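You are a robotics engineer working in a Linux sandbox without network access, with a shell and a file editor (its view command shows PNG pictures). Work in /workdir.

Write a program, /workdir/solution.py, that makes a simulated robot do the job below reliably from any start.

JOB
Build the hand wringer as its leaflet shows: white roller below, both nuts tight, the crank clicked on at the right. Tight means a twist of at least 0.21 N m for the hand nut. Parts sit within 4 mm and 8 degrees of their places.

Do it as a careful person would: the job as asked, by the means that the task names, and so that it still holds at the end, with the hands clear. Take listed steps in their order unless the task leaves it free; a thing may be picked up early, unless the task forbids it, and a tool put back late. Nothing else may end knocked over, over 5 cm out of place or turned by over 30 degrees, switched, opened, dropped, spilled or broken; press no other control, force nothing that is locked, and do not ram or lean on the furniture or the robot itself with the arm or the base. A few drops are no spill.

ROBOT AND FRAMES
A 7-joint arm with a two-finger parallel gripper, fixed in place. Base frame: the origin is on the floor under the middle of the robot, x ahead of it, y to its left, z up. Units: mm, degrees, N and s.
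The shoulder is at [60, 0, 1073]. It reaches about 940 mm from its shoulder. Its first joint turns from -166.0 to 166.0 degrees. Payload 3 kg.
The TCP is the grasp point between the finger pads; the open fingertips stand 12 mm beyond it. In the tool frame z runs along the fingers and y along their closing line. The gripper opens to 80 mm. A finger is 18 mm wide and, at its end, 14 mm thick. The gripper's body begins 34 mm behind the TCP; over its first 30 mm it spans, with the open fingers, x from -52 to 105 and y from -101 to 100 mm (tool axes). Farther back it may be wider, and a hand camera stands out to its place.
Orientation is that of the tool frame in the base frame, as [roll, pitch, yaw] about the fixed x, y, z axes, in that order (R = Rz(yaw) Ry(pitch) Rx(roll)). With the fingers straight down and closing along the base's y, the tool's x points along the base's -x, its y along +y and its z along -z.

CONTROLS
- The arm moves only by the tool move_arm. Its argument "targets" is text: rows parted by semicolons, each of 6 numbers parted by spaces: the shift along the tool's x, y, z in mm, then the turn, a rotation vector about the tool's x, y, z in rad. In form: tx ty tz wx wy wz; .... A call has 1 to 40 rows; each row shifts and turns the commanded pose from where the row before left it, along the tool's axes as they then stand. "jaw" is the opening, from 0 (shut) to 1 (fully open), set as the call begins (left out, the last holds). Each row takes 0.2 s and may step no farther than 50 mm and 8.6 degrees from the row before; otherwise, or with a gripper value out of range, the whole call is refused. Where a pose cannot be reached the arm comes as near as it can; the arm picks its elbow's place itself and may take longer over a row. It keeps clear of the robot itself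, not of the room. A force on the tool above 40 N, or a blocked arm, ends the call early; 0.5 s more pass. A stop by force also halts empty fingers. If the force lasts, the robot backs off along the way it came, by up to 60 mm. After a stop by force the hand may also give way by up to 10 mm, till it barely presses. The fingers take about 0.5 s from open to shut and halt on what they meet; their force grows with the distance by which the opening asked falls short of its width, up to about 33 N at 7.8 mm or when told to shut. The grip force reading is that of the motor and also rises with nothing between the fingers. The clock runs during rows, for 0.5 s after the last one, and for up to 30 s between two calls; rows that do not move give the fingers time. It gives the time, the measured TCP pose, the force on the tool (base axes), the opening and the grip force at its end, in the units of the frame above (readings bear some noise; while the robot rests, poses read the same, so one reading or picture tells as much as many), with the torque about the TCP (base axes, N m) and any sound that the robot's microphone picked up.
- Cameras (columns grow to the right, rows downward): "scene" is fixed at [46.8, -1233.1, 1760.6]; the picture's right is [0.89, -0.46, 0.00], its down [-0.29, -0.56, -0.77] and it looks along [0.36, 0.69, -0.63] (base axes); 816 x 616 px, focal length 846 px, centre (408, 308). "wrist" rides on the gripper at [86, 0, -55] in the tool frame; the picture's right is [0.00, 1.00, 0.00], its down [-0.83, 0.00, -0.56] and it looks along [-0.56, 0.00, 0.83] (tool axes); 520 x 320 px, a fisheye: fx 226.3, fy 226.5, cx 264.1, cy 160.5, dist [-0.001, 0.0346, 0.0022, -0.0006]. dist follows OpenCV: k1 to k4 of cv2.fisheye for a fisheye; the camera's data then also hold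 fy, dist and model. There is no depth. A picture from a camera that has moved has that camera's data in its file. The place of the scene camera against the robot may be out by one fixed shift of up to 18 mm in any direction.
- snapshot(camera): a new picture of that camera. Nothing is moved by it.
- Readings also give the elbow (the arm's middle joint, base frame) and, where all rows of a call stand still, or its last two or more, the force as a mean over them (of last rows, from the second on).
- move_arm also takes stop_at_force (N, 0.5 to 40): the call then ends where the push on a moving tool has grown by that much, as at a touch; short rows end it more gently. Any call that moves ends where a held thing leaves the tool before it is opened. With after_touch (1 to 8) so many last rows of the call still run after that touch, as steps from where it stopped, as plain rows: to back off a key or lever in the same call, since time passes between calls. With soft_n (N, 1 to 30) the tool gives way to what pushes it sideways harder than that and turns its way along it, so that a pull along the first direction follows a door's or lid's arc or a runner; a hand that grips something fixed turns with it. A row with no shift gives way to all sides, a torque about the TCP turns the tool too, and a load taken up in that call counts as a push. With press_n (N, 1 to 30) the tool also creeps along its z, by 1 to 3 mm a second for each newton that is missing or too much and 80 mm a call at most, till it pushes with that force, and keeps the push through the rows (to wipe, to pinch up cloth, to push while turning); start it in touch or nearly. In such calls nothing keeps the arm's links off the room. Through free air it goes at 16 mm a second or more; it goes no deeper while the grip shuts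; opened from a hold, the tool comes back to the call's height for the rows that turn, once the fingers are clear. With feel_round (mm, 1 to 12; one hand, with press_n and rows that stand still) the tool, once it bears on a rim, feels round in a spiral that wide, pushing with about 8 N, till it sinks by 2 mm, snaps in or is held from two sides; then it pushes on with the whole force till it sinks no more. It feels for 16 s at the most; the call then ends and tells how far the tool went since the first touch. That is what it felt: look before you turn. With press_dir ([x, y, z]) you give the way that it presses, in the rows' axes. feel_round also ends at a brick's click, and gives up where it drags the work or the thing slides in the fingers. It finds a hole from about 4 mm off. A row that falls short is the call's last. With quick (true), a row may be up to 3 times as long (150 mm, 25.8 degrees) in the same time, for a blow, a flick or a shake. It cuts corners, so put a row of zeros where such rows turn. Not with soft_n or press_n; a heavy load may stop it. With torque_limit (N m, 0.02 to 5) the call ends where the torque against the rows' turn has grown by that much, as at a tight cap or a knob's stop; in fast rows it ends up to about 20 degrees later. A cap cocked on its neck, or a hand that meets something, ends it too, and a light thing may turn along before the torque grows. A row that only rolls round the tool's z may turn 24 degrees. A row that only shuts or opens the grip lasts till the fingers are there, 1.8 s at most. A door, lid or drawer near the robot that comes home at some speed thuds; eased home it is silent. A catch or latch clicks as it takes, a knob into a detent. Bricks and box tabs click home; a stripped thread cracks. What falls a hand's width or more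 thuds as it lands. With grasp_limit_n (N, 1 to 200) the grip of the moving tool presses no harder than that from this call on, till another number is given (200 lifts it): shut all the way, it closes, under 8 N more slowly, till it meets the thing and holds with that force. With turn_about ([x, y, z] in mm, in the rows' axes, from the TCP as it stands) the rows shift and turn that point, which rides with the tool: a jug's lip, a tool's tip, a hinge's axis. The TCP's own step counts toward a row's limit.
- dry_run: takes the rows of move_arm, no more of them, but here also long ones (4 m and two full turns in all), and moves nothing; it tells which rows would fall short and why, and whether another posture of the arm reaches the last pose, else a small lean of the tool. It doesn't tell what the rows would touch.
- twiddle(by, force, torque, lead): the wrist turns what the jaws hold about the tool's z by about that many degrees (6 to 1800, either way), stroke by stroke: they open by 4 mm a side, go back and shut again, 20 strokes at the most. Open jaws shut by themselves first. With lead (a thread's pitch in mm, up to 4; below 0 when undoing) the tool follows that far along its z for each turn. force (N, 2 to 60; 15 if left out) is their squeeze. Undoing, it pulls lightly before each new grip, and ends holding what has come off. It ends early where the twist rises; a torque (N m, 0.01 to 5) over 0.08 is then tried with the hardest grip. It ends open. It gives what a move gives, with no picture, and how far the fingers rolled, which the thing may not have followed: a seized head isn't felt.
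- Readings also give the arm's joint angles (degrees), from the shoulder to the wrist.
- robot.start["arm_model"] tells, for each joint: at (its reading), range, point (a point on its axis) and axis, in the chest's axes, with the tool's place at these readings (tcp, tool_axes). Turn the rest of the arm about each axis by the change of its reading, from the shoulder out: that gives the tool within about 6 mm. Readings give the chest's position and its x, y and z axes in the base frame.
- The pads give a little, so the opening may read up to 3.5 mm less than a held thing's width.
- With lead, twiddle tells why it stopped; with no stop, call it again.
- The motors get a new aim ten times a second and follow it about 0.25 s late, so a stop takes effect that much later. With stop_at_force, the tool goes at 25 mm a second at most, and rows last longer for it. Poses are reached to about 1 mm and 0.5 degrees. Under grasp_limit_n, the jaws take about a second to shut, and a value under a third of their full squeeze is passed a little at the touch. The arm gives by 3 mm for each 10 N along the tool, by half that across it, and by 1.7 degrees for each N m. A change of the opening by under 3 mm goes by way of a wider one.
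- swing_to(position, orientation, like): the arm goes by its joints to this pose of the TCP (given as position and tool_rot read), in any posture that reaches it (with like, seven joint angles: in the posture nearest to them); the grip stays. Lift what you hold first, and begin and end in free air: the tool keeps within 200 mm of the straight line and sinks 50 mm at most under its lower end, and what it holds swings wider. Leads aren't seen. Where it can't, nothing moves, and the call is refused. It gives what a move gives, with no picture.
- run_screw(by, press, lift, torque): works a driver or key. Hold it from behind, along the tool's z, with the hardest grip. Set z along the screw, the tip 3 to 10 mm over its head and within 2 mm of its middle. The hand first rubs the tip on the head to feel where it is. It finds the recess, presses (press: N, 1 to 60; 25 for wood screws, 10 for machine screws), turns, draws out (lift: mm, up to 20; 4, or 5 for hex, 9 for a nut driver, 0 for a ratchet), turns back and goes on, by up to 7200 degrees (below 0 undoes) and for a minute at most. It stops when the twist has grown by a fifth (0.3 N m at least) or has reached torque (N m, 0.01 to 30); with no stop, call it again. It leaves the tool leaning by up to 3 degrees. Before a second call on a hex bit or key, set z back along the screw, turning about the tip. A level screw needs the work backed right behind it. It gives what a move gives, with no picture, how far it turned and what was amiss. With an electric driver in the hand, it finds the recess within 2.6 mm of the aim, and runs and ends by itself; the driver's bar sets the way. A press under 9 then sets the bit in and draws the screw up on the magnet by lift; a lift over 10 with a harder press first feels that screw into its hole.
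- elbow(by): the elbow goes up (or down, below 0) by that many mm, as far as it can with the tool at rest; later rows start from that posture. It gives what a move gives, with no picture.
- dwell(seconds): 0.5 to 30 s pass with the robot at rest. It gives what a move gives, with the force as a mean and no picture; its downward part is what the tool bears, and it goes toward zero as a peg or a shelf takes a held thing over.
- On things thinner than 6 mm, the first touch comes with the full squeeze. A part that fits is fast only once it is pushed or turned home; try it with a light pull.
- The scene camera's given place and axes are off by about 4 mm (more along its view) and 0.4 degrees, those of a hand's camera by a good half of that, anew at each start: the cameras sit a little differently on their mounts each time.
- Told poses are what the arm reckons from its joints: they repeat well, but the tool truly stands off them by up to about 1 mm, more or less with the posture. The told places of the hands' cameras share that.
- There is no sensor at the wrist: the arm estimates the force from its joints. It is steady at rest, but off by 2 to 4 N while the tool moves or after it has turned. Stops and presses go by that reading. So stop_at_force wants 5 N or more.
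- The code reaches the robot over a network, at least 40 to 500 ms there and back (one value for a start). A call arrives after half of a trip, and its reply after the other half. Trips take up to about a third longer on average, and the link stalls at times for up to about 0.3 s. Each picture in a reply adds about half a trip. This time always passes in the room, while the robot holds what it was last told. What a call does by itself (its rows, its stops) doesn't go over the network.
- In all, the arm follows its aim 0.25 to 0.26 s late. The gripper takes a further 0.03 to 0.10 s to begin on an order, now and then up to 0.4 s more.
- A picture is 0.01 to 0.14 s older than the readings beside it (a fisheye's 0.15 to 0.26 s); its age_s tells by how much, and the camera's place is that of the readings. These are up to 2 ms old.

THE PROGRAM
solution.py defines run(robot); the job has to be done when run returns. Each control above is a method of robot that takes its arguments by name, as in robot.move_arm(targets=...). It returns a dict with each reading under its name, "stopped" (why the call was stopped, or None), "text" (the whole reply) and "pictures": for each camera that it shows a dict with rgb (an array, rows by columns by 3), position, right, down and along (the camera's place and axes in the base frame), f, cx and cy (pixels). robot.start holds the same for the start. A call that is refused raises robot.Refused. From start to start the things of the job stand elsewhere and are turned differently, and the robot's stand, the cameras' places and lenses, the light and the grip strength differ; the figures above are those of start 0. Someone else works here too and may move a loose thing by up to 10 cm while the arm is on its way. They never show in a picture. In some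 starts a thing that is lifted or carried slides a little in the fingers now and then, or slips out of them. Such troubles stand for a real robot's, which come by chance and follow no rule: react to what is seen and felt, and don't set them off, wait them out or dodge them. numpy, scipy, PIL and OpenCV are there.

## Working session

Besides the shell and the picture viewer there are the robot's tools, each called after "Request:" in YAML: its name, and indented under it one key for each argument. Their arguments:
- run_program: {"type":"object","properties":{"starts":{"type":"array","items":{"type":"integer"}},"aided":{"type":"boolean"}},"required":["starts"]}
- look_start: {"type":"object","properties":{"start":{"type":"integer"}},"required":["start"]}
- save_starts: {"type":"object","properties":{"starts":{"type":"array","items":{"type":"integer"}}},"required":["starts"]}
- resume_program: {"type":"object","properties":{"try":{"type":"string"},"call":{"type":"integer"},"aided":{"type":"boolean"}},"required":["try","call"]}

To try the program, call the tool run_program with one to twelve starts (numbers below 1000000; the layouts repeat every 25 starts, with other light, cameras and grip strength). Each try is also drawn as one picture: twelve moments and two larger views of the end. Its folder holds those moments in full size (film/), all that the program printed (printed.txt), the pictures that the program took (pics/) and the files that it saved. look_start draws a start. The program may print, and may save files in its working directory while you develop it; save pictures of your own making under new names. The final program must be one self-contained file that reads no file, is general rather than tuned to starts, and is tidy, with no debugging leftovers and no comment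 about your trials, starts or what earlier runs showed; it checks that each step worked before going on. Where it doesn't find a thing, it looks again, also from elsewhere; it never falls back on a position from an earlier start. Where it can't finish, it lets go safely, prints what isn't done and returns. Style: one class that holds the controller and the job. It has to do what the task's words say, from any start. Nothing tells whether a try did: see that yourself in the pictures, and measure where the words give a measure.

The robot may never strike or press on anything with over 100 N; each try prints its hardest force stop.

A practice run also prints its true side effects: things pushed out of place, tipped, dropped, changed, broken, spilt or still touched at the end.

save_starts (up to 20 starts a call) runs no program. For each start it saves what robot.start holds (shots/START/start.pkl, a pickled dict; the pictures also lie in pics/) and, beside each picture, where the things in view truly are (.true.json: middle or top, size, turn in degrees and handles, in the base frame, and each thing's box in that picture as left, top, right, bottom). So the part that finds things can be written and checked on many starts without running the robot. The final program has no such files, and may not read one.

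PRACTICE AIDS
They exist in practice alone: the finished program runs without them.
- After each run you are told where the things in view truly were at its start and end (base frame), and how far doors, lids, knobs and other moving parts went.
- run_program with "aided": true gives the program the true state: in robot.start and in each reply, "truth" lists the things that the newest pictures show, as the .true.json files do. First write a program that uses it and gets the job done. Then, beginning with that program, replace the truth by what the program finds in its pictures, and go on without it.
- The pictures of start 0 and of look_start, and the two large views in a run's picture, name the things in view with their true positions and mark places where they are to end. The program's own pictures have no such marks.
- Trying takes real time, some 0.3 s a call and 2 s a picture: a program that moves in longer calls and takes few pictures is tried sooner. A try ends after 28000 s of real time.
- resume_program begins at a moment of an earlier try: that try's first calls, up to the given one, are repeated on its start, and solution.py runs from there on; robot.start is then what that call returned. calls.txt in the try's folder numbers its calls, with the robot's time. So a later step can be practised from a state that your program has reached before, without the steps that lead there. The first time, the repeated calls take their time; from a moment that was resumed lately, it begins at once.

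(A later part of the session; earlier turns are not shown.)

```bash
cd /workdir && cat src/f_find.py src/g_grip.py
```

```text
    def screens(self, near, without=None):
        """The solids that may hide something at this point."""
        things = [(FRAME.body, self.frame)] + [
            (part.kind.body, part.pose) for part in self.parts(without)
            if np.linalg.norm(part.pose[:2, 3] - near[:2]) < 70 + part.kind.size[0] / 2]
        return things + ([(self.held.kind.body, self.tool @ self.held.in_hand)] if self.held else [])

    def find_workplace(self):
        """Finds the frame, first roughly, then by its edges, which also tells how the hand camera sits."""
        scene = self.robot.start["pictures"]["scene"]
        views = [make_view(scene, camera_pose(scene))]
        home, shoulder = self.tool, pose(self.arm.points[1])
        for sweep in (0, 40, -40, 80, -80, None):
            frame, match = find_frame(views[-1:])
            if match > 0.55:
                self.place_frame(shift(z=30) @ frame)
                views.append(self.look_at(self.frame[:3, 3], 430, heading(self.frame[:3, 1]), lean=20))
                frame, match = find_frame(views[-1:])
                if match > 0.7:
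                    break
            if sweep is None:
                raise Trouble("the frame is nowhere to be seen")
            target = shoulder @ turn(EZ, sweep - heading(home[:3, 3] - shoulder[:3, 3])) @ inv(shoulder) @ shift(z=100) @ home
            self.swing(self.joints, postures(self.arm, target @ turn(EY, 30))[0][0])
            views.append(self.look())
        self.place_frame(frame)
        self.place_frame(fit(FRAME.body, self.frame, views[-1:], (10, 10, 10, 0.01, 0.01, 5), (8, 6, 4, 3, 2)))
        LOG("rough frame", frame, match, self.frame)  # DEV
        ahead, views = heading(self.frame[:3, 1]), views[-1:]
        for s, side, lean in ((-1, 75, 0), (-1, -75, 0), (1, -75, 24), (1, 75, 0)):
            views.append(self.look_at(apply(self.frame, (s * POST_X, 0, 150)), 175, ahead + side, lean=lean))
        readings = [calibrate(rough, self.told_mount, views) for rough in (self.frame, find_frame(views)[0])]
        LOG("calibrations", np.array([reading[0] for reading in readings]))  # DEV
        match, frame, self.mount = max(readings, key=lambda reading: reading[0])
        if match < 0.62:
            raise Trouble("the frame does not look as it should")
        self.place_frame(frame)
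        for view in views:
            view.eye = view.tool @ self.mount
        self.wood = balance(views[0], self.board).wood
        LOG("frame", self.frame, "mount", inv(self.told_mount) @ self.mount, sharpness(FRAME, self.frame, views), self.wood)  # DEV
        self.card = find_card(self.frame, [balance(view, self.board) for view in views])
        LOG("card", None if self.card is None else inv(self.frame) @ self.card)  # DEV
        return views[0]

    def place_frame(self, frame):
        away = np.dot(frame[:3, 1], frame[:3, 3] - self.arm.points[1]) > 0
        self.frame = frame if away else frame @ turn(EZ, 180)
        self.board = self.frame @ BOARD_AT

    def missing(self, sort):
        known = self.parts() + ([self.held] if self.held else [])
        return sum(step.kind is sort for step in LEAFLET) - sum(part.kind is sort for part in known)

    def is_loose(self, part):
        return any(part is other for other in self.loose)

    def collect(self, sort, views, near=None):
        """Adds the parts of a sort that the views show and that are not known yet. Gives the doubtful places."""
        def free(point):
            taken = np.concatenate([moved(part.pose, part.kind.crates) for part in self.parts()] + [self.card_crates()])
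            return separation(moved(pose(point), [[crate(-1, 1, -1, 1, -1, 1)]]), taken)[0] > 0

        found, wanted = [], self.missing(sort)
        for place, yaw in likely_places(sort, self.board, views, 6 if sort.long else 20, near) if wanted else ():
            point = apply(self.board, np.r_[place, ground(place) + 8])
            if free(point):
                found.append(recognise(sort, self.board, views, place, yaw, self.screens(point)))
                if not sort.long and sum(part.score > 0.3 for part in found) > wanted:
                    break
        LOG("collect", sort.name, wanted, np.array([part.score for part in found]))  # DEV
        for part in sorted(found, key=lambda part: -part.score):
            if self.missing(sort) and part.score > 0.2 and free(apply(part.pose, sort.spot)):
                doubts = sum(name == sort.name and np.linalg.norm(point - part.pose[:3, 3]) < 15 for name, point in self.mirages)
                if part.score > 0.2 + 0.04 * doubts:
                    self.loose.append(part)
                    SEEN("found", part, best_views(views, part.pose[:3, 3], (), 2))  # DEV
        return [apply(part.pose, sort.spot) for part in found[:8] if part.score > 0.1 and free(apply(part.pose, sort.spot))]

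    def survey(self, views=(), twist_by=0):
        """Looks the whole board over for the loose parts, and then closely at what may be a missing one."""
        views = list(views)
        for x, y, side in ((330, 5, 30), (400, -15, -40), (0, -85, 0), (-300, -95, 40), (-400, -35, -30), (-340, 115, 0)):
            views.append(self.look_at(apply(self.board, (x, y, 10)), 270, heading(self.board[:3, 1]) + side + twist_by, lean=24))
        self.board = fit(BOARD.body, self.board, views, (2, 2, 0.01, 0.01, 0.01, 0.5))
        self.loose = []
        doubtful = [(sort, self.collect(sort, views)) for sort in KINDS]
        for sort, points in doubtful:
            for point in points[:self.missing(sort) + 1]:
                if self.missing(sort):
                    self.look_round(sort, point, 170)

    def refit(self, part, views):
        """A new reading of a lying part, starting from where it was."""
        spread = (4, 4, 2, 4, 4, 8) if part.tipped else (4, 4, 0.7, 0.3, 0.3, 8)
        screens = self.screens(part.pose[:3, 3], part)
        T = fit(part.kind.body, part.pose, views, spread, (5, 3, 2, 1.5), screens)
        return Record(kind=part.kind, pose=T, tipped=part.tipped, score=rating(part.kind, T, views, screens))

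    def read_anew(self, part, views):
        """Takes the better of two readings: the old pose refitted, or a fresh search of the place.
        Tells whether the last view bears it out."""
        on_board, screens = inv(self.board) @ part.pose, self.screens(part.pose[:3, 3], part)
        kept = self.refit(part, views)
        fresh = recognise(part.kind, self.board, views, apply(on_board, part.kind.spot)[:2],
                          heading(on_board[:3, 0]) if part.kind.long else None, screens)
        SEEN("kept", kept, views)  # DEV
        if fresh.score > 1.1 * kept.score:
            fresh.pose = min((fresh.pose @ same for same in part.kind.alike), key=lambda T: gap(T, part.pose)[1])
            SEEN("fresh", fresh, views)  # DEV
            kept = fresh
        vars(part).update(vars(kept))
        LOG("   last view", rating(part.kind, part.pose, views[-1:], screens), "truth off", OFF(part.kind, part.pose, self.frame))  # DEV
        return part.score > 0.15 and rating(part.kind, part.pose, views[-1:], screens) > 0.12

    def review(self, view, point, but=None):
        """Checks the loose parts round a point against a new view, and looks for those that are no longer there."""
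        for part in list(self.loose):
            core = apply(part.pose, part.kind.core)
            shown = in_sight(view, core, self.screens(part.pose[:3, 3], part)).mean()
            if part is but or np.linalg.norm(core - point, axis=1).min() > 120 or shown < (0.4 if part.kind.long else 0.8):
                continue
            now = self.refit(part, [view])
            if now.score < 0.14:
                SEEN("gone", now, [view])  # DEV
                self.forget(part)
                self.collect(part.kind, [view], (part.pose[:3, 3], 160))
                self.mirages.append((part.kind.name, part.pose[:3, 3]))
            elif gap(now.pose, part.pose)[0] > 4:
                SEEN("shifted", now, [view])  # DEV
                part.pose = now.pose

    def forget(self, part):
        self.loose = [other for other in self.loose if other is not part]
        self.hints[part.kind.name] = [(part.pose[:3, 3], 250)]

    def hint(self, sort, point, distance=250):
        """Notes where to look first for a part of this sort."""
        self.hints.setdefault(sort.name, []).append((point, distance))

    def follow_hint(self, sort):
        while self.missing(sort) and self.hints.get(sort.name):
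            point, distance = self.hints[sort.name].pop()
            for doubtful in self.look_round(sort, point, distance)[:2]:
                if self.missing(sort) and distance > 200:
                    self.look_round(sort, doubtful, 170)

    def look_round(self, sort, point, distance):
        """Looks for a part round a point, from a second side too if need be. Gives the doubtful places."""
        point, wanted = np.r_[point[:2], self.board[2, 3]], self.missing(sort)
        if self.width < 78:
            self.move(rest=1, opening=80)
        views = [self.look_at(point, distance + 50 * sort.long, lean=18)]
        self.collect(sort, views, (point, 40))
        if self.missing(sort) < wanted:
            return []
        views.append(self.look_at(point, distance + 50 * sort.long, unlike=heading(-views[0].tool[:3, 0]), lean=12))
        return self.collect(sort, views, (point, distance))

    def lying(self, sort):
        """The loose parts of a sort. If none is known, looks where one should be and then everywhere."""
        for other in KINDS:
            self.follow_hint(other)
        for twist_by in (-60, 60, None):
            parts = [part for part in self.loose if part.kind is sort]
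            if parts:
                return parts
            if twist_by is None:
                raise Trouble(f"no {sort.name} is to be found")
            self.survey(twist_by=twist_by)

    # ------------------------------------------------------------ choosing a grip

    def strain(self, tools, before, opening, without):
        """The cost of going straight from the poses `before` to the tool poses; infinite where it cannot be done."""
        cost = np.full(len(tools), np.inf)
        floor = separation(moved(tools, hand_crates(opening)), moved(self.board, BOARD.crates[:2]))
        i = np.flatnonzero((floor > 0.4) & np.isfinite(slant(tools)))
        if len(i):
            joints, spare = postures(self.arm, tools[i])
            i, joints, spare = i[spare > 3], joints[spare > 3], spare[spare > 3]
        if len(i):
            earlier, miss = solve(self.arm, before[i], joints)
            spare = np.minimum(spare, np.where(miss < 0.5, leeway(self.arm, earlier), 0))
            room = np.min([self.clearance(T, opening, without=without, joints=q, floor=False)
                           for T, q in ((tools[i], joints), ((tools[i] + before[i]) / 2, None), (before[i], earlier))], 0)
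            cost[i] = np.where((spare > 3) & (room > 0.8), 5 * np.maximum(0, 7 - room) + 1.5 * np.maximum(0, 15 - spare)
                               + np.maximum(0, 15 - joints[:, 5]).clip(0, 30), np.inf)
        return cost

    def handiness(self, part, places, holds):
        """Roughly what the best of these grips would cost if the part lay at each of the places."""
        tools = (shift(z=4) @ np.array(places)[:, None] @ [grip.tool for grip in holds]).reshape(-1, 4, 4)
        cost = slant(tools) + self.strain(tools, tools @ shift(z=-HOVER), min(80, holds[0].width + 18), part)
        return (cost.reshape(len(places), -1) + [grip.cost for grip in holds]).min(1)

    def ways_to_grip(self, part, fitting):
        """Grips on a lying part, raised till the fingers clear the ground. Those that only move it may be askew."""
        skews = [(UPRIGHT, 0)]
        if not fitting:
            skews += [(turn(EX, a), 2.5 * abs(a)) for a in (-8, 8, -16, 16)]
            skews += [(turn(EZ, a), 1.5 * abs(a)) for a in (-10, 10, -20, 20) if part.kind in (BLOCK, PAD)]
        options = []
        for grip in part.kind.grips:
            square = part.pose @ grip.tool
            if square[2, 2] < -0.45 and abs(square[2, 1]) < 0.62 and (grip.fitting or not fitting):
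                options += [Record(tool=square @ skew, skew=skew, width=grip.width, opening=min(80, grip.width + play),
                                   cost=grip.cost + extra + 12 * (play < 10)) for skew, extra in skews for play in (18, 8)]
        tips = np.array(list(itertools.product((-9, 9), (-14, -0.01, 0.01, 14), (12,))))
        pad, crates, usable = np.mgrid[-6:7:4, 0:1, -4:11:1.5].reshape(3, -1).T, part.kind.crates, []
        for option in options:
            sweep = np.concatenate([tips + np.sign(tips) * (0, width / 2, 0) for width in (option.width, option.opening)])
            sweep = apply(inv(self.board) @ option.tool, sweep)
            lift = max(0.0, (ground(sweep) + 1.3 - sweep[:, 2]).max())
            option.tool = option.tool @ pose(lift * option.tool[2, :3] * (1, 0, 1) / (1 - option.tool[2, 1] ** 2))
            within = inv(part.pose) @ option.tool
            touches = apply(within, pad + np.outer(SIDES, EY)[:, None] * (option.width / 2 - 2.5))
            local = np.einsum("sncj,cjk->snck", touches[:, :, None] - crates[:, :, 3], crates[:, :, :3])
            bearing = (np.abs(local) < crates[:, :, 4]).all(3).any(2).mean(1).min()
            if lift < 9 and bearing > 0.22:
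                option.hold = within @ option.skew.T
                option.cost += lift + 100 * max(0, 0.5 - bearing) + slant(option.tool)
                option.cost += 40 * sum(max(gap(option.tool, failed)) < 15 for failed in self.failed_grips)
                usable.append(option)
        return sorted(usable, key=lambda option: option.cost)

    def choose_grip(self, part, options, ends, back):
        """The best grip that both takes the part where it lies and leaves it at one of the ends (pose, cost).
        back: the shift from an end to where the last straight stretch begins."""
        extra = np.array([cost for _, cost in ends for _ in part.kind.alike])
        ends = np.array([end @ same for end, _ in ends for same in part.kind.alike])
        best, known = Record(cost=np.inf), {}
        for first in range(0, len(options) if len(ends) else 0, 50):
            batch = [option for option in options[first:first + 50] if option.cost + extra.min() < best.cost - 10]
            fresh = [option for option in batch if not hasattr(option, "strain")]
            for opening in {option.opening for option in fresh}:
                some = [option for option in fresh if option.opening == opening]
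                tools = np.array([option.tool for option in some])
                for option, strain in zip(some, self.strain(tools, tools @ shift(z=-HOVER), opening, part)):
                    option.strain = strain
            for option in sorted(batch, key=lambda option: option.cost + option.strain):
                tools = ends @ option.hold
< truncated lines 244-269 >
... for end, _ in ends for same in part.kind.alike[::1 + len(part.kind.alike) // 7]])
        tools = (ends[:, None] @ [grip.tool for grip in holds]).reshape(-1, 4, 4)
        cost = (slant(tools) + self.strain(tools, pose(back) @ tools, holds[0].width + 10, part)).reshape(len(ends), -1)
        holds = [Record(tool=grip.tool, width=grip.width, cost=grip.cost + best) for grip, best in zip(holds, cost.min(0))]
        return sorted(holds, key=lambda grip: grip.cost)[:4]

    def plan_direct(self, part):
        plan = self.choose_grip(part, self.ways_to_grip(part, True), *self.seats(self.next_step(part.kind)))
        if plan:
            plan.direct = True
        return plan

    def plan_aside(self, part, options=None):
        """Takes a part to a free place on the board from where it is easy to build in, or at least to a better lie."""
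        sort, options, fixed = part.kind, options or self.ways_to_grip(part, False), self.obstacles(part, floor=False)
        spots = np.array([self.board @ shift(*spot) for spot in np.mgrid[-400:401:40, -80:121:40].reshape(2, -1).T])
        poles = moved(spots, [crate(-1, 1, -1, 1, 0, 150)])
        room = separation(poles, fixed, 80) + 0.5 * separation(poles, moved(self.frame, FRAME.crates), 150)
        reach = np.linalg.norm((spots[:, :3, 3] - self.arm.points[1])[:, :2], axis=1)
        way = np.linalg.norm(spots[:, :3, 3] - part.pose[:3, 3], axis=1)
        spots = spots[np.argsort(0.3 * np.maximum(0, np.abs(reach - 560) - 80) + 0.07 * way - room)]
        leans = [(UPRIGHT, 0)]
        if abs(part.pose[2, 2]) < 0.6 or part.pose[2, 2] < 0 and sort is not BUFFER:
            leans += [(turn(axis, a), abs(a)) for axis in (EX, EY) for a in (-20, -10, 10, 20)]
        standing = lambda spot, T: spot @ shift(z=-apply(T, sort.body.corners)[:, 2].min()) @ T
        holds = self.fitting_grips(part)
        for rest, some in itertools.product(sort.rests, (spots[:2], spots[2:8], spots[8:40:4])):
            places = [spot @ turn(EZ, yaw) for spot in some for yaw in range(0, 360, 30)]
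            lying = np.array([standing(place, rest) for place in places])
            space = separation(moved(lying, sort.crates), fixed)
            costs = np.where(space > 12, 30 - space, np.inf)
            costs += self.handiness(part, lying, holds) if rest is UPRIGHT else 100
            plan = self.choose_grip(part, options, [(standing(place, lean @ rest), cost + extra) for lean, extra in leans
                                                    for place, cost in zip(places, costs) if cost < np.inf], 40 * EZ)
            if plan or all(getattr(option, "strain", 0) == np.inf for option in options):
                return plan
        return None

    def plan(self, part, detour):
        """How to take a part: straight to its seat, or to a handy place first, which counts `detour` more."""
        direct = self.plan_direct(part) if detour else None
        aside = None if direct and direct.cost < detour + 10 else self.plan_aside(part)
        return direct if direct and (not aside or direct.cost < aside.cost + detour) else aside

    def plan_drag(self, part):
        """A shift after which the part can be gripped, and a tool pose that presses on the part for it."""
        sort, on_board = part.kind, inv(self.board) @ part.pose
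        up = np.abs(on_board[2, :3]).argmax()
        tilt = np.cross(on_board[:3, up] * np.sign(on_board[2, up]), EZ)
        flat = pose(on_board[:3, 3], Rotation.from_rotvec(tilt).as_matrix() @ on_board[:3, :3])
        shifts = [turn(EZ, a)[:3, 0] * length for a in range(0, 360, 20) for length in (25, 45, 70, 100, 140)]
        ends = []
        for way in shifts:
            points = apply(pose(way) @ flat, sort.sketch.points)
            ends.append(self.board @ shift(z=ground(points).max() - points[:, 2].min()) @ pose(way) @ flat)
        fixed = self.obstacles(part, floor=False)
        if apply(on_board, sort.sketch.points)[:, 2].min() < -6 and np.linalg.norm(tilt) < 0.025:
            fixed = np.concatenate([fixed, moved(self.board, BOARD.crates[1:2])])
        shifts, ends = np.array(shifts) @ self.board[:3, :3].T, np.array(ends)
        room = np.array([separation(moved([pose(share * way) @ part.pose for way in shifts], sort.crates), fixed)
                         for share in np.linspace(0, 1, 6)])
        holds = sorted((grip for grip in sort.grips if (flat @ grip.tool)[2, 2] < -0.99), key=lambda grip: grip.cost)[:6]
        reach = np.linalg.norm((ends[:, :3, 3] - self.arm.points[1])[:, :2], axis=1)
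        cost = 0.15 * np.linalg.norm(shifts, axis=1) + 0.5 * np.maximum(0, reach - 730) + 0.5 * (30 - room[-1])
        cost += np.minimum(self.handiness(part, ends, holds), 150) if holds else 0
        cost[(room.min(0) < min(room[0, 0] - 0.5, 8)) | (apply(inv(self.board), ends[:, :3, 3])[:, 1] < -150)] = np.inf

        tools, effort = [], []
        for x in (0, -40, 40, -75, 75) if sort.long else (0,):
            plumb = apply(part.pose, sort.spot + x * EX) + np.outer(np.arange(60, -30, -0.5), EZ)
            top = plumb[inside(sort.body, apply(inv(part.pose), plumb + 7 * part.pose[:3, 1])).argmax()]
            for yaw, pitch in itertools.product(range(0, 360, 20), (0, -15, 15, -30, 30, -45, 45)):
                T = turn(EZ, yaw) @ aimed(-EZ, EX) @ turn(EY, pitch)
                tools.append(pose(top - apply(T, (8 * np.sign(-pitch), 0, 12))) @ T)
                effort.append(0.2 * abs(x))
        tools = np.array(tools)
        pressing = lambda way: self.strain(pose(way + 4 * EZ) @ tools, pose(way + 40 * EZ) @ tools, 0, part)
        effort += slant(tools) + pressing(0 * EZ)
        for k in np.argsort(cost)[:5]:
            total = cost[k] + effort + pressing(shifts[k] / 2) + pressing(shifts[k])
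            if total.min() < np.inf:
                return shifts[k], tools[total.argmin()]
        raise Trouble(f"the {sort.name} cannot be got at where it lies")

    # ------------------------------------------------------------ handling

    def drag(self, part):
        """Presses the shut fingers on a part that cannot be gripped where it lies, and slides it along."""
        way, tool = self.plan_drag(part)
        LOG("drag", part.kind.name, way @ self.frame[:3, :3], inv(self.frame) @ tool)  # DEV
        self.move(rest=1, opening=0)
        self.travel(shift(z=35) @ tool)
        self.move(shift(z=-5) @ tool, stop_at_force=6, speed=25)
        self.forget(part)
        self.hint(part.kind, part.pose[:3, 3] + way)
        self.move(pose(way) @ self.aim, speed=25, press_n=10, press_dir=self.in_tool(-EZ))
        self.move(shift(z=40) @ self.aim)
        self.move(rest=1, opening=80)

    def close_in(self, part, detour):
        """Brings the open hand over a part, seen closely from two sides. Gives the plan for it, or None to begin anew."""
        middle, plan = apply(part.pose, part.kind.middle), self.plan(part, detour)
        distance = 150 + 0.3 * part.kind.size[0]
        change = lambda: gap(plan.tool, part.pose @ plan.hold @ plan.skew)
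        if self.width < 78:
            self.move(rest=1, opening=80)
        views = [self.look_at(middle, distance, unlike=plan and heading(-plan.tool[:3, 0]), lean=12)]
        self.review(views[0], middle)
        for _ in range(4):
            if not self.is_loose(part):
                break
            if not plan or change()[0] > 3 or change()[1] > 5:
                plan = self.plan(part, detour)
            if plan and (plan.cost < 110 or not part.kind.long or part.kind.rolls):
                self.move(rest=1, opening=plan.opening)
                self.failed_grips.append(plan.tool)
                self.travel(plan.tool @ shift(z=-HOVER))
                self.failed_grips.pop()
                views.append(self.look())
            elif len(views) > 1:
                return self.drag(part)
            else:
                plan = None
                views.append(self.look_at(middle, distance, unlike=heading(-views[0].tool[:3, 0]), lean=12))
            self.review(views[-1], middle, part if self.read_anew(part, views) else None)
            LOG("plan", *((plan.cost, "grip", plan.hold, "skew", untwist(plan.skew)[3:] * 57.3, "open", plan.opening, "direct", plan.direct, "change", *change()) if plan else (None,)))  # DEV
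            if plan and self.is_loose(part) and change()[0] < 4 and change()[1] < 6:
                if self.clearance(part.pose @ plan.hold @ plan.skew, plan.opening, without=part, floor=False)[0] > 0:
                    return plan
                plan = None
        return None

    def pick_up(self, part, plan):
        target = part.pose @ plan.hold @ plan.skew
        self.failed_grips.append(target)
        if self.move(target, stop_at_force=10, speed=50) and gap(self.tool, target)[0] > 3:
            self.move(self.tool @ shift(z=-HOVER))
            raise Trouble(f"the fingers met something on their way to the {part.kind.name}")
        self.move(rest=3, opening=0)
        self.forget(part)
        if not -4.5 < self.width - plan.width < (1.5 if plan.skew is UPRIGHT else 8):
            self.move(rest=2, opening=plan.opening)
            self.move(self.aim @ shift(z=-HOVER))
            raise Trouble(f"the fingers did not close square on the {part.kind.name}")
        x, _, z, _, pitch, _ = untwist(plan.skew @ inv(self.tool) @ target @ plan.skew.T)
        as_it_lay = inv(self.tool) @ part.pose
        self.held = Record(kind=part.kind, width=self.width, origin=part.pose,
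                           in_hand=twist([x, 0, z, 0, pitch, 0]) @ inv(plan.hold))
        self.move(shift(z=35) @ self.aim @ shift(z=-10), speed=100)
        self.failed_grips.pop()
        self.check_hold(self.look(), [] if plan.skew is UPRIGHT else [as_it_lay, between(as_it_lay, self.held.in_hand, 0.5)])

    def check_hold(self, view, others=()):
        """Reads from a view how the held part sits between the fingers: it may have slid or tipped there.
        A slide across the fingers or along the line of sight takes better evidence."""
        held, sort = self.held, self.held.kind
        T = self.tool @ held.in_hand
        along = T[:3, 0] if sort.long else self.tool[:3, 0]
        pivot = aimed(np.cross(along, self.tool[:3, 1]), along, apply(self.tool, 5 * EZ))
        slides = np.mgrid[(slice(0, 1) if sort.long else slice(-9, 10, 1.5), slice(0, 1), slice(-6, 13, 1.5))]
        slides, guesses = slides.reshape(3, -1).T @ pivot[:3, :3].T, []
        ray = unit(pivot[:3, 3] - view.eye[:3, 3])
        odds = lambda slide: 1 / (1 + (slide @ ray / 20) ** 2 + (slide @ self.tool[:3, 0] / 8) ** 2)
        for pitch in range(-35, 36, 5):
            tipped = pivot @ turn(EY, pitch) @ inv(pivot) @ T
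            scores = likeness(sort, tipped, [view], slides, rough=True) * odds(slides) ** 0.5
            guesses.append((scores.max(), pose(slides[scores.argmax()]) @ tipped))
        guesses = [guess for _, guess in sorted(guesses, key=lambda guess: -guess[0])[:3]]
        readings = [fit(sort.body, guess, [view], (2, 0.2, 1.5, 0.3, 3, 0.3), (5, 3, 2, 1.5), about=pivot)
                    for guess in [T, *guesses, *(self.tool @ other for other in others)]]
        scores = np.array([rating(sort, reading, [view]) * odds((reading @ inv(T) @ pivot - pivot)[:3, 3])
                           for reading in readings])
        best = scores.argmax() if scores.max() > 1.15 * scores[0] + 0.02 else 0
        held.score = scores[best]  # DEV
        SEEN("held", held, [view], readings[best])  # DEV
        LOG("   slide", inv(self.tool) @ readings[best] @ inv(held.in_hand), scores, "truth off", OFF(sort, readings[best], self.tool))  # DEV
        held.in_hand = inv(self.tool) @ readings[best]

    def let_go(self, away=None):
        """Opens the fingers and draws the hand back. Gives the pose at which the part was left."""
        held, self.held = self.held, None
        left = self.tool @ held.in_hand
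        self.move(rest=3, opening=held.width + 10)
        self.move(self.aim @ shift(z=-HOVER) if away is None else pose(away) @ self.aim, speed=120)
        return left

    def present_hold(self):
        return [Record(hold=inv(self.held.in_hand), width=self.held.width, cost=0.0, strain=0.0)]

    def set_down(self, place):
        """Puts the held part down at the place or, where its hold does not allow that, at another."""
        sort, part = self.held.kind, Record(kind=self.held.kind, pose=place)
        tool = shift(z=3) @ place @ inv(self.held.in_hand)
        if self.strain(tool[None], shift(z=40) @ tool[None], self.held.width + 6, None)[0] == np.inf:
            plan = self.plan_aside(part, self.present_hold())
            hanging = aimed(-EZ, self.tool[:3, 0]) @ self.held.in_hand
            place = plan.end if plan else pose(apply(place, sort.middle) - apply(hanging, sort.middle)) @ hanging
            LOG("other place", plan and plan.cost, inv(self.frame) @ place)  # DEV
        self.travel(shift(z=40) @ place @ inv(self.held.in_hand))
        view = self.look()
        self.check_hold(view)
        self.review(view, place[:3, 3])
        tool = place @ inv(self.held.in_hand)
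        self.move(shift(z=30) @ tool)
        self.move(shift(z=-0.5) @ tool, stop_at_force=7, speed=20)
        self.hint(sort, self.let_go()[:3, 3], 170)

    def fetch(self, step):
        """Ends with a part for the step in the hand, held so that it can be built in."""
        seat, detour = apply(self.frame, step.seat[:3, 3]), 45
        for _ in range(12):
            part = min(self.lying(step.kind), key=lambda other: np.linalg.norm(other.pose[:3, 3] - seat) / 2
                       + np.linalg.norm(other.pose[:3, 3] - self.tool[:3, 3]) - 400 * abs(other.pose[2, 2]))
            plan = self.close_in(part, detour)
            if plan:
                self.pick_up(part, plan)
                if plan.direct:
                    return
                self.set_down(plan.end)
                detour += 100
        raise Trouble(f"the {step.kind.name} could not be picked up the right way")

    def make_room(self, step):
        """Moves away the parts that would be hard to get at once this step's part is in."""
        future = Record(kind=step.kind, pose=self.frame @ step.seat)
        for part in list(self.loose):
            near = (np.abs(apply(inv(self.frame), part.pose[:3, 3])[:2]) < (270, 130)).all()
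            if not near or part.kind.long or not self.is_loose(part):
                continue
            now = self.plan_aside(part)
            self.loose.append(future)
            later = self.plan_aside(part)
            self.loose.pop()
            LOG("room", part.kind.name, now and now.cost, later and later.cost)  # DEV
            if now and (not later or later.cost > now.cost + 30):
                plan = self.close_in(part, None)
                if plan:
                    self.pick_up(part, plan)
                    self.set_down(plan.end)
                self.follow_hint(part.kind)
```

```bash
cd /workdir && cat src/h_build.py; ls runs | tail -12; cat lh
```

```text
    # ------------------------------------------------------------ building

    def over(self, step, seat, height):
        """The tool pose that has the held part this far above its seat."""
        return self.frame @ pose(height * step.seat[:3, 2]) @ seat @ inv(self.held.in_hand)

    def offset(self, step, seat):
        """Where the gripped spot of the held part is, in the axes of its seat."""
        spot = inv(self.held.in_hand)[:3, 3]
        offset = (apply(inv(self.frame), self.tool[:3, 3]) - apply(seat, spot)) @ step.seat[:3, :3]
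        LOG("offset", offset)  # DEV
        return offset

    def check_frame(self, views, frame=None):
        """Follows the frame, which stands loose on the board. False if the views show that it is not there."""
        frame = self.frame if frame is None else frame
        screens = [(part.kind.body, frame @ inv(self.frame) @ part.pose) for part in self.built.values()]
        screens += [(self.held.kind.body, self.tool @ self.held.in_hand)] if self.held else []
        shown = sum(outline(FRAME.body, frame, view, screens).lengths.sum() for view in views)
        if shown < 300:
            return True
        frame = fit(FRAME.body, frame, views, (1.5, 1.5, 0.3, 0.02, 0.02, 0.2), (4, 3, 2, 1.5), screens, frame)
        SEEN("frame", Record(kind=FRAME, pose=frame, score=f"{rating(FRAME, frame, views, screens):.2f} L{shown:.0f}"), views)  # DEV
        score = rating(FRAME, frame, views, screens)
        if score < 0.2:
            return shown < 1000 or score == 0
        for part in self.built.values():
            part.pose = frame @ inv(self.frame) @ part.pose
        self.frame = frame
        return True

    def find_frame_again(self):
        view = self.look_at(apply(self.frame, 60 * EZ), 400, heading(self.frame[:3, 1]))
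        places = itertools.product(range(-120, 121, 30), range(-120, 121, 30), range(-28, 29, 4))
        frame = scan(FRAME, [self.frame @ shift(x, y) @ turn(EZ, yaw) for x, y, yaw in places], [view], (10, 10, 0.3, 0.02, 0.02, 3))
        if not self.check_frame([view], frame) and not self.check_frame([view]):
            raise Trouble("the frame is nowhere to be seen")
        for s in SIDES:
            self.check_frame([view, self.look_at(apply(self.frame, (s * POST_X, 0, 150)), 200, heading(self.frame[:3, 1]) + s * 60)])

    def line_up(self, step):
        """Brings the held part before its place. Gives its seat, turned to suit the hold."""
        for _ in range(3):
            before = self.held.in_hand
            plan = self.choose_grip(self.held, self.present_hold(), *self.seats(step))
            if not plan:
                break
            seat = pose(-step.slack * step.seat[:3, 2]) @ inv(self.frame) @ plan.end
            self.travel(self.over(step, seat, step.entry + 12))
            view = self.look()
            self.check_hold(view)
            if not self.check_frame([view]):
                raise Upset("the frame is not where it was")
            if gap(before, self.held.in_hand)[1] < 5:
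                self.move(self.over(step, seat, step.entry + 10), self.over(step, seat, step.entry + 4), speed=50)
                MARK("lined")  # DEV
                return seat
        raise Trouble(f"the {step.name} sits badly in the fingers")

    def feel(self, step, radius, force):
        self.move(rest=10, press_n=force, feel_round=radius, press_dir=self.in_tool(-(self.frame @ step.seat)[:3, 2]))

    def lower_in(self, step):
        """Lowers the held part into its place, feeling for it where it catches, and lets go once it is deep enough.
        The pan is always felt in, as it stands hardly higher with one end on its rim."""
        deep_enough = lambda: self.offset(step, seat)[2] < step.slack + 2.5
        for radius in (3, 6):
            seat = self.line_up(step)
            self.move(self.over(step, seat, step.slack - 1), stop_at_force=7, speed=15)
            for _ in range(2):
                if not deep_enough():
                    self.feel(step, radius, 8)
            if deep_enough():
                if step.kind is PAN:
                    self.feel(step, 3, 8)
                    self.offset(step, seat)  # DEV
                return self.let_go(away=EZ * (step.entry - step.slack + 30))
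            self.move(shift(z=step.entry + 12 - self.offset(step, seat)[2]) @ self.aim, speed=50)
        raise Trouble(f"the {step.name} does not go in")

    def click_on(self, step):
        """Pushes the crank onto the shaft till it clicks. A short, light pull tries it and draws the roller back
        to the middle of its play."""
        for radius, force in ((3, 12), (5, 14), (5, 17)):
            seat, self.clicked = self.line_up(step), False
            self.move(self.over(step, seat, -3), stop_at_force=6, speed=10)
            for _ in range(2):
                if not self.clicked:
                    self.feel(step, radius, force)
            outward = self.frame[:3, 0]
            self.move(pose(1.5 * outward) @ self.tool, speed=8)
            if self.clicked:
                return self.let_go()
            self.move(pose((step.entry + 12 - self.offset(step, seat)[2]) * outward) @ self.aim, stop_at_force=12, speed=20)
        raise Trouble("the crank does not click on")

    def inspect(self, step, views):
        """Where the views show the step's part on or above its seat."""
        sort, seat = step.kind, self.frame @ step.seat
        screens = self.screens(seat[:3, 3], self.built.get(step.name))
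        if sort.long:
            shifts = np.mgrid[-12:13:2, -4:5:2, 0:step.entry:2].reshape(3, -1).T
        else:
            shifts = np.outer(np.arange(-3, 3), EZ)
        shifts, guesses = shifts @ seat[:3, :3].T, []
        rolls = range(0, 360, 6) if sort is CRANK else range(0, 60, 6) if sort is NUT else (0,)
        for roll, height in itertools.product(rolls, (0,) if sort.long else np.arange(2, step.entry, 6)):
            T = seat @ shift(z=height) @ turn(EZ, roll)
            scores = likeness(sort, T, views, shifts, screens, rough=True)
            guesses.append((scores.max(), pose(shifts[scores.argmax()]) @ T))
        guesses = [seat] + [guess for _, guess in sorted(guesses, key=lambda guess: -guess[0])[:3]]
        readings = [fit(sort.body, T, views, (1.5, 1.5, 1.5, 1, 1, 4), (3, 2, 1.5), screens, T) for T in guesses]
        scores = np.array([rating(sort, T, views, screens) for T in readings])
        best = scores.argmax() if scores.max() > 1.15 * scores[0] else 0
        part = Record(kind=sort, pose=readings[best], score=scores[best], tipped=True, offset=(inv(seat) @ readings[best])[:3, 3])
        SEEN("built", part, views)  # DEV
        return part

    def confirm(self, step):
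        """Looks at the part just put in. It stays on the list of built parts only if it sits in its place."""
        middle = apply(self.frame @ step.seat, step.kind.spot)
        facing = heading(self.frame[:3, 1] if step.kind.long else self.frame[:3, 3] - middle)
        self.move(rest=1, opening=80)
        views = []
        for turned in (None, 0, 60):
            views.append(self.look() if turned is None else self.look_at(middle, 170, facing + turned))
            if not self.check_frame(views) and turned:
                self.find_frame_again()
                views = [self.look_at(apply(self.frame @ step.seat, step.kind.spot), 170, facing)]
            part = self.inspect(step, views)
            TRUTH(step.kind.name.split()[-1])  # DEV
            seated = (np.abs(part.offset) < (3, 3, step.slack + 3 if step.kind is NUT else 3)).all()
            if seated and part.score > (0.22 if turned is None else 0.16):
                self.built[step.name] = part
                return
        del self.built[step.name]
        if part.score > 0.15 and step.kind.long:
            self.loose.append(part)
        self.hint(step.kind, middle)
        raise Trouble(f"the {step.name} is not seen in its place")

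    def put_in(self, step):
        if step.name not in self.built:
            if step.kind.long and step.kind is not PAN:
                self.make_room(step)
            self.fetch(step)
            try:
                (self.click_on if step.kind is CRANK else self.lower_in)(step)
            except Lost:
                if np.linalg.norm((inv(self.frame @ step.seat) @ self.tool)[:2, 3]) > 30:
                    raise
            self.built[step.name] = Record(kind=step.kind, pose=self.frame @ step.seat)
        self.confirm(step)

    def twists(self, count, degrees, enough=np.inf):
        """Rolls the hand clockwise in steps and gives the torque against it after each."""
        torques = []
        while len(torques) < count and max(torques, default=0) < enough:
            self.move(self.aim @ turn(EZ, degrees))
            torques.append(self.reply["ft_torque"][2])
        LOG("   torques", np.array(torques))  # DEV
        return np.array(torques)

    def take_nut(self, nut, roll=0.0):
        """Puts the open fingers round a nut on its stud, with the wrist this far from the middle of its range."""
        tools = np.array([aimed(-EZ, turn(EZ, yaw)[:3, 0], nut.pose[:3, 3] + 15 * EZ) for yaw in range(0, 360, 10)])
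        joints, spare = postures(self.arm, tools)
        tool = tools[np.where(spare > 0, np.abs(joints[:, 6] - (self.arm.low + self.arm.high)[6] / 2 - roll), 999).argmin()]
        self.move(rest=1, opening=46)
        self.travel(shift(z=30) @ tool)
        if self.move(tool, stop_at_force=10, speed=25) and gap(self.tool, tool)[0] > 3:
            raise Trouble("the fingers met something on their way to the nut")

    def tighten(self, step):
        """Runs a nut down till it is seen on the beam, then turns it on till the twist is well over the one asked."""
        felt = [0.0]
        for _ in range(6):
            self.take_nut(self.built[step.name])
            turns = np.clip(self.built[step.name].offset[2] / THREAD + 0.5, 1, 3)
            stopped = self.note(self.robot.twiddle(by=round(360 * turns), lead=THREAD, torque=TIGHT))
            self.settle(self.tool)
            self.move(shift(z=25) @ self.aim, opening=60)
            view = self.look()
            self.check_frame([view])
            nut = self.inspect(step, [view])
            TRUTH("nut")  # DEV
            if nut.score > 0.12:
                self.built[step.name] = nut
            if self.built[step.name].offset[2] > (3 if stopped else 1):
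                continue
            self.take_nut(self.built[step.name], -40)
            start = self.aim
            for _ in range(4):
                idle = self.twists(6, 4).mean()
                self.move(rest=3, opening=0)
                felt.append(np.sort(self.twists(12, 5, idle + 2.8 * TIGHT) - idle)[-2:].mean())
                LOG("twist", felt[-1], idle)  # DEV
                self.move(rest=2, opening=46)
                if any(min(felt[-strokes:]) > margin * TIGHT for strokes, margin in ((1, 2.1), (2, 1.5), (3, 1.3))):
                    self.move(shift(z=40) @ self.aim)
                    return
                self.move(start)
        raise Trouble(f"the {step.name} does not get tight")

    # ------------------------------------------------------------ the job

    def insist(self, action, *arguments, tries=6):
        """Does something, and tries again with empty hands when it goes wrong."""
        upset = False
        for attempt in range(tries):
            try:
                if upset and self.wood is not None:
                    self.move(shift(z=60) @ self.aim, speed=50)
                    self.find_frame_again()
                if self.held:
                    self.set_down(self.held.origin)
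                return action(*arguments)
            except (Trouble, ValueError, self.robot.Refused) as trouble:
                upset = isinstance(trouble, Upset)
                LOG("TROUBLE", trouble)  # DEV
                if attempt == tries - 1:
                    raise Trouble(str(trouble)) from trouble
                print(f"Trying again: {trouble}.")

    def get_bearings(self):
        if getattr(self, "resumed", False): return  # DEV
        self.survey([self.find_workplace()])

    def stand_back(self):
        self.move(self.way_out(self.aim, self.joints)[0], speed=100)
        self.move(shift(z=40) @ self.aim, opening=80)

    def work(self):
        to_do = list(LEAFLET)
        to_do = [step for step in to_do if step.name not in self.built]  # DEV
        try:
            self.insist(self.get_bearings, tries=3)
            while to_do:
                MARK(to_do[0].name)  # DEV
                self.insist(self.put_in, to_do[0])
                if to_do[0].kind is NUT:
                    self.insist(self.tighten, to_do[0], tries=2)
                to_do.pop(0)
            print("The wringer is built.")
        except Trouble as trouble:
            print(f"Stopped: {trouble}. Not done: {', '.join(step.name for step in to_do)}.")
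        MARK("end")  # DEV
        if self.frame is not None:
            with contextlib.suppress(Trouble):
                self.insist(self.stand_back, tries=3)


def run(robot):
    Wringer(robot).work()
029_start109
030_start109
031_start109
032_start109
033_start205
033_start206
033_start207
033_start209
033_start212
033_start214
033_start217
033_start222
#!/bin/bash
sed -e "s/; the commanded pose[^'\"]*//; s/'s line, as far along as the tool got//; s/{'mean force': \[[^]]*\]}//; s/, 'stopped in row.*//; s/.'stops so far.*//; s/the force on the tool changed by as much as was asked/touch/" $(ls /workdir/runs/$1/log.txt 2>/dev/null || ls /workdir/runs/$1*/log.txt) | grep -v '^    [a-z ~^(]\|^  File' | grep -vE 'swing .* w [0-9.]+ *$' | grep -E "${2:-.}" | cut -c1-${3:-420}
```

```bash
cd /workdir && grep -h POSTURE runs/033_start205/log.txt | head -12 | cut -c1-330; cat > dev/q.py <<'E'
import re,glob,numpy as np
R=[]
for f in glob.glob('/workdir/runs/033_*/log.txt'):
    for l in open(f):
        if 'POSTURE' in l:
            a=re.findall(r'\[([^\]]*)\]',l)
            v=[np.array([float(x) for x in re.split('[ ,]+',s.strip()) if x]) for s in a[:3]]
            R.append(np.r_[np.abs(v[1]-v[0]),np.abs(v[2]-v[1]).max()])
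R=np.array(R)
for lo,hi in ((0,20),(20,50),(50,100),(100,150),(150,200),(200,260)):
    m=(R[:,6]>=lo)&(R[:,6]<hi)
    if m.any(): print(lo,hi,m.sum(),np.percentile(R[m,7],[50,90,100]).round())
print(R[R[:,7]>36].round())
E
python dev/q.py
```

```text
   POSTURE from [70.6 30.8 0.20 72.2 -6.50 95.9 -18.8] wanted [76.3 13.3 0.00 113.3 -0.00 53.4 -88.7] got [62.1 13.8 15.1 113.2 -4.70 53.4 -85.5] 0.58 0.22 None
   POSTURE from [70.8 13.4 5.90 113.3 -2.00 53.4 -87.2] wanted [76.0 13.5 0.00 113.1 -0.00 53.4 61.0] got [86.0 13.7 -10.5 113.1 3.00 53.5 59.2] 0.55 0.14 None
   POSTURE from [49.1 40.6 1.30 70.4 14.0 77.7 29.3] wanted [56.1 31.3 0.00 85.9 -0.00 62.9 -108.9] got [40.0 33.0 20.4 85.4 -12.1 63.9 -102.3] 0.62 0.25 None
   POSTURE from [54.3 31.4 2.20 85.6 -1.00 63.1 -108.3] wanted [42.4 56.9 0.00 49.5 -12.1 76.6 -74.5] got [47.2 57.5 -9.80 49.0 -3.70 76.5 -77.2] 0.35 0.25 None
   POSTURE from [59.7 16.9 3.10 114.5 -12.3 70.7 -20.9] wanted [102.1 2.38 0.00 134.9 -14.2 64.0 -24.2] got [76.9 2.60 25.3 134.9 -15.3 64.1 -23.2] 0.46 0.15 None
   POSTURE from [91.1 2.40 11.0 134.9 -14.6 63.9 -23.8] wanted [98.3 13.1 0.00 120.3 15.9 66.6 29.4] got [88.3 13.4 10.3 120.3 13.5 66.2 31.5] 0.49 0.28 None
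   POSTURE from [92.6 31.6 0.20 100.4 0.40 60.1 2.70] wanted [94.8 32.4 0.00 113.6 0.00 34.0 -85.4] got [78.8 33.8 16.0 113.1 -15.1 35.3 -75.6] 0.61 0.27 None
   POSTURE from [96.5 16.6 -1.94 111.5 0.66 51.9 -85.8] wanted [63.6 23.2 0.09 101.6 -0.48 55.2 64.0] got [93.9 27.6 -34.5 100.9 17.9 57.1 52.2] 0.54 0.34 None
   POSTURE from [61.3 23.1 2.56 101.7 -0.98 55.1 64.3] wanted [88.8 8.47 -1.93 122.5 14.5 53.7 62.7] got [69.2 8.70 18.1 122.9 10.9 52.9 65.0] 0.98 0.31 None
   POSTURE from [86.1 22.5 1.70 125.0 18.0 37.4 57.7] wanted [93.4 24.3 0.00 128.8 0.02 27.1 -77.6] got [71.1 26.2 20.7 128.3 -18.9 28.3 -64.7] 0.57 0.38 None
   POSTURE from [105.5 15.1 -0.00 140.7 0.01 24.1 15.1] wanted [105.5 18.7 0.00 140.2 0.01 21.0 15.1] got [114.9 18.9 -8.40 140.3 7.30 21.0 10.0] 0.64 0.25 None
   POSTURE from [94.6 25.2 -1.20 119.9 17.3 41.7 50.1] wanted [97.9 25.5 0.00 126.5 -0.05 28.1 -19.1] got [89.4 25.9 8.00 126.2 -7.20 28.6 -14.2] 0.36 0.22 None
0 20 107 [ 12.  21. 102.]
20 50 80 [15. 23. 30.]
50 100 109 [13. 21. 51.]
100 150 107 [19. 27. 41.]
150 200 64 [21. 35. 46.]
200 260 18 [29. 40. 62.]
[[  4.  11.   1.  19.  64.   3.  72.  51.]
 [ 19.  10.  26.   7.  67.  35.  19.  82.]
 [  7.  11.   2.  24.  58.  20.  92.  36.]
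 [  5.  24.   0.  33.  34.  22. 152.  40.]
 [ 13.   3.  12.   1.  58.  15. 190.  44.]
 [  0.   0.   0.   0.   0.   0. 240.  38.]
 [  1.   8.   1.  10.   7.   7. 216.  62.]
 [  1.   8.   3.  16.  12.  19. 245.  38.]
 [ 23.  16.  18.   9.  74.  53.   8. 102.]
 [ 27.  28.  20.   7.   1.  30.   1.  44.]
 [ 29.  10.   2.  16.   1.   6. 234.  44.]
 [  8.   1.  12.   0.  66.   9. 163.  46.]
 [  6.  13.   1.  16.  32.   8. 172.  39.]
 [  3.  11.   2.  31.  31.  41. 112.  41.]
 [  2.  11.   1.  13.  22.  22. 180.  39.]]
```

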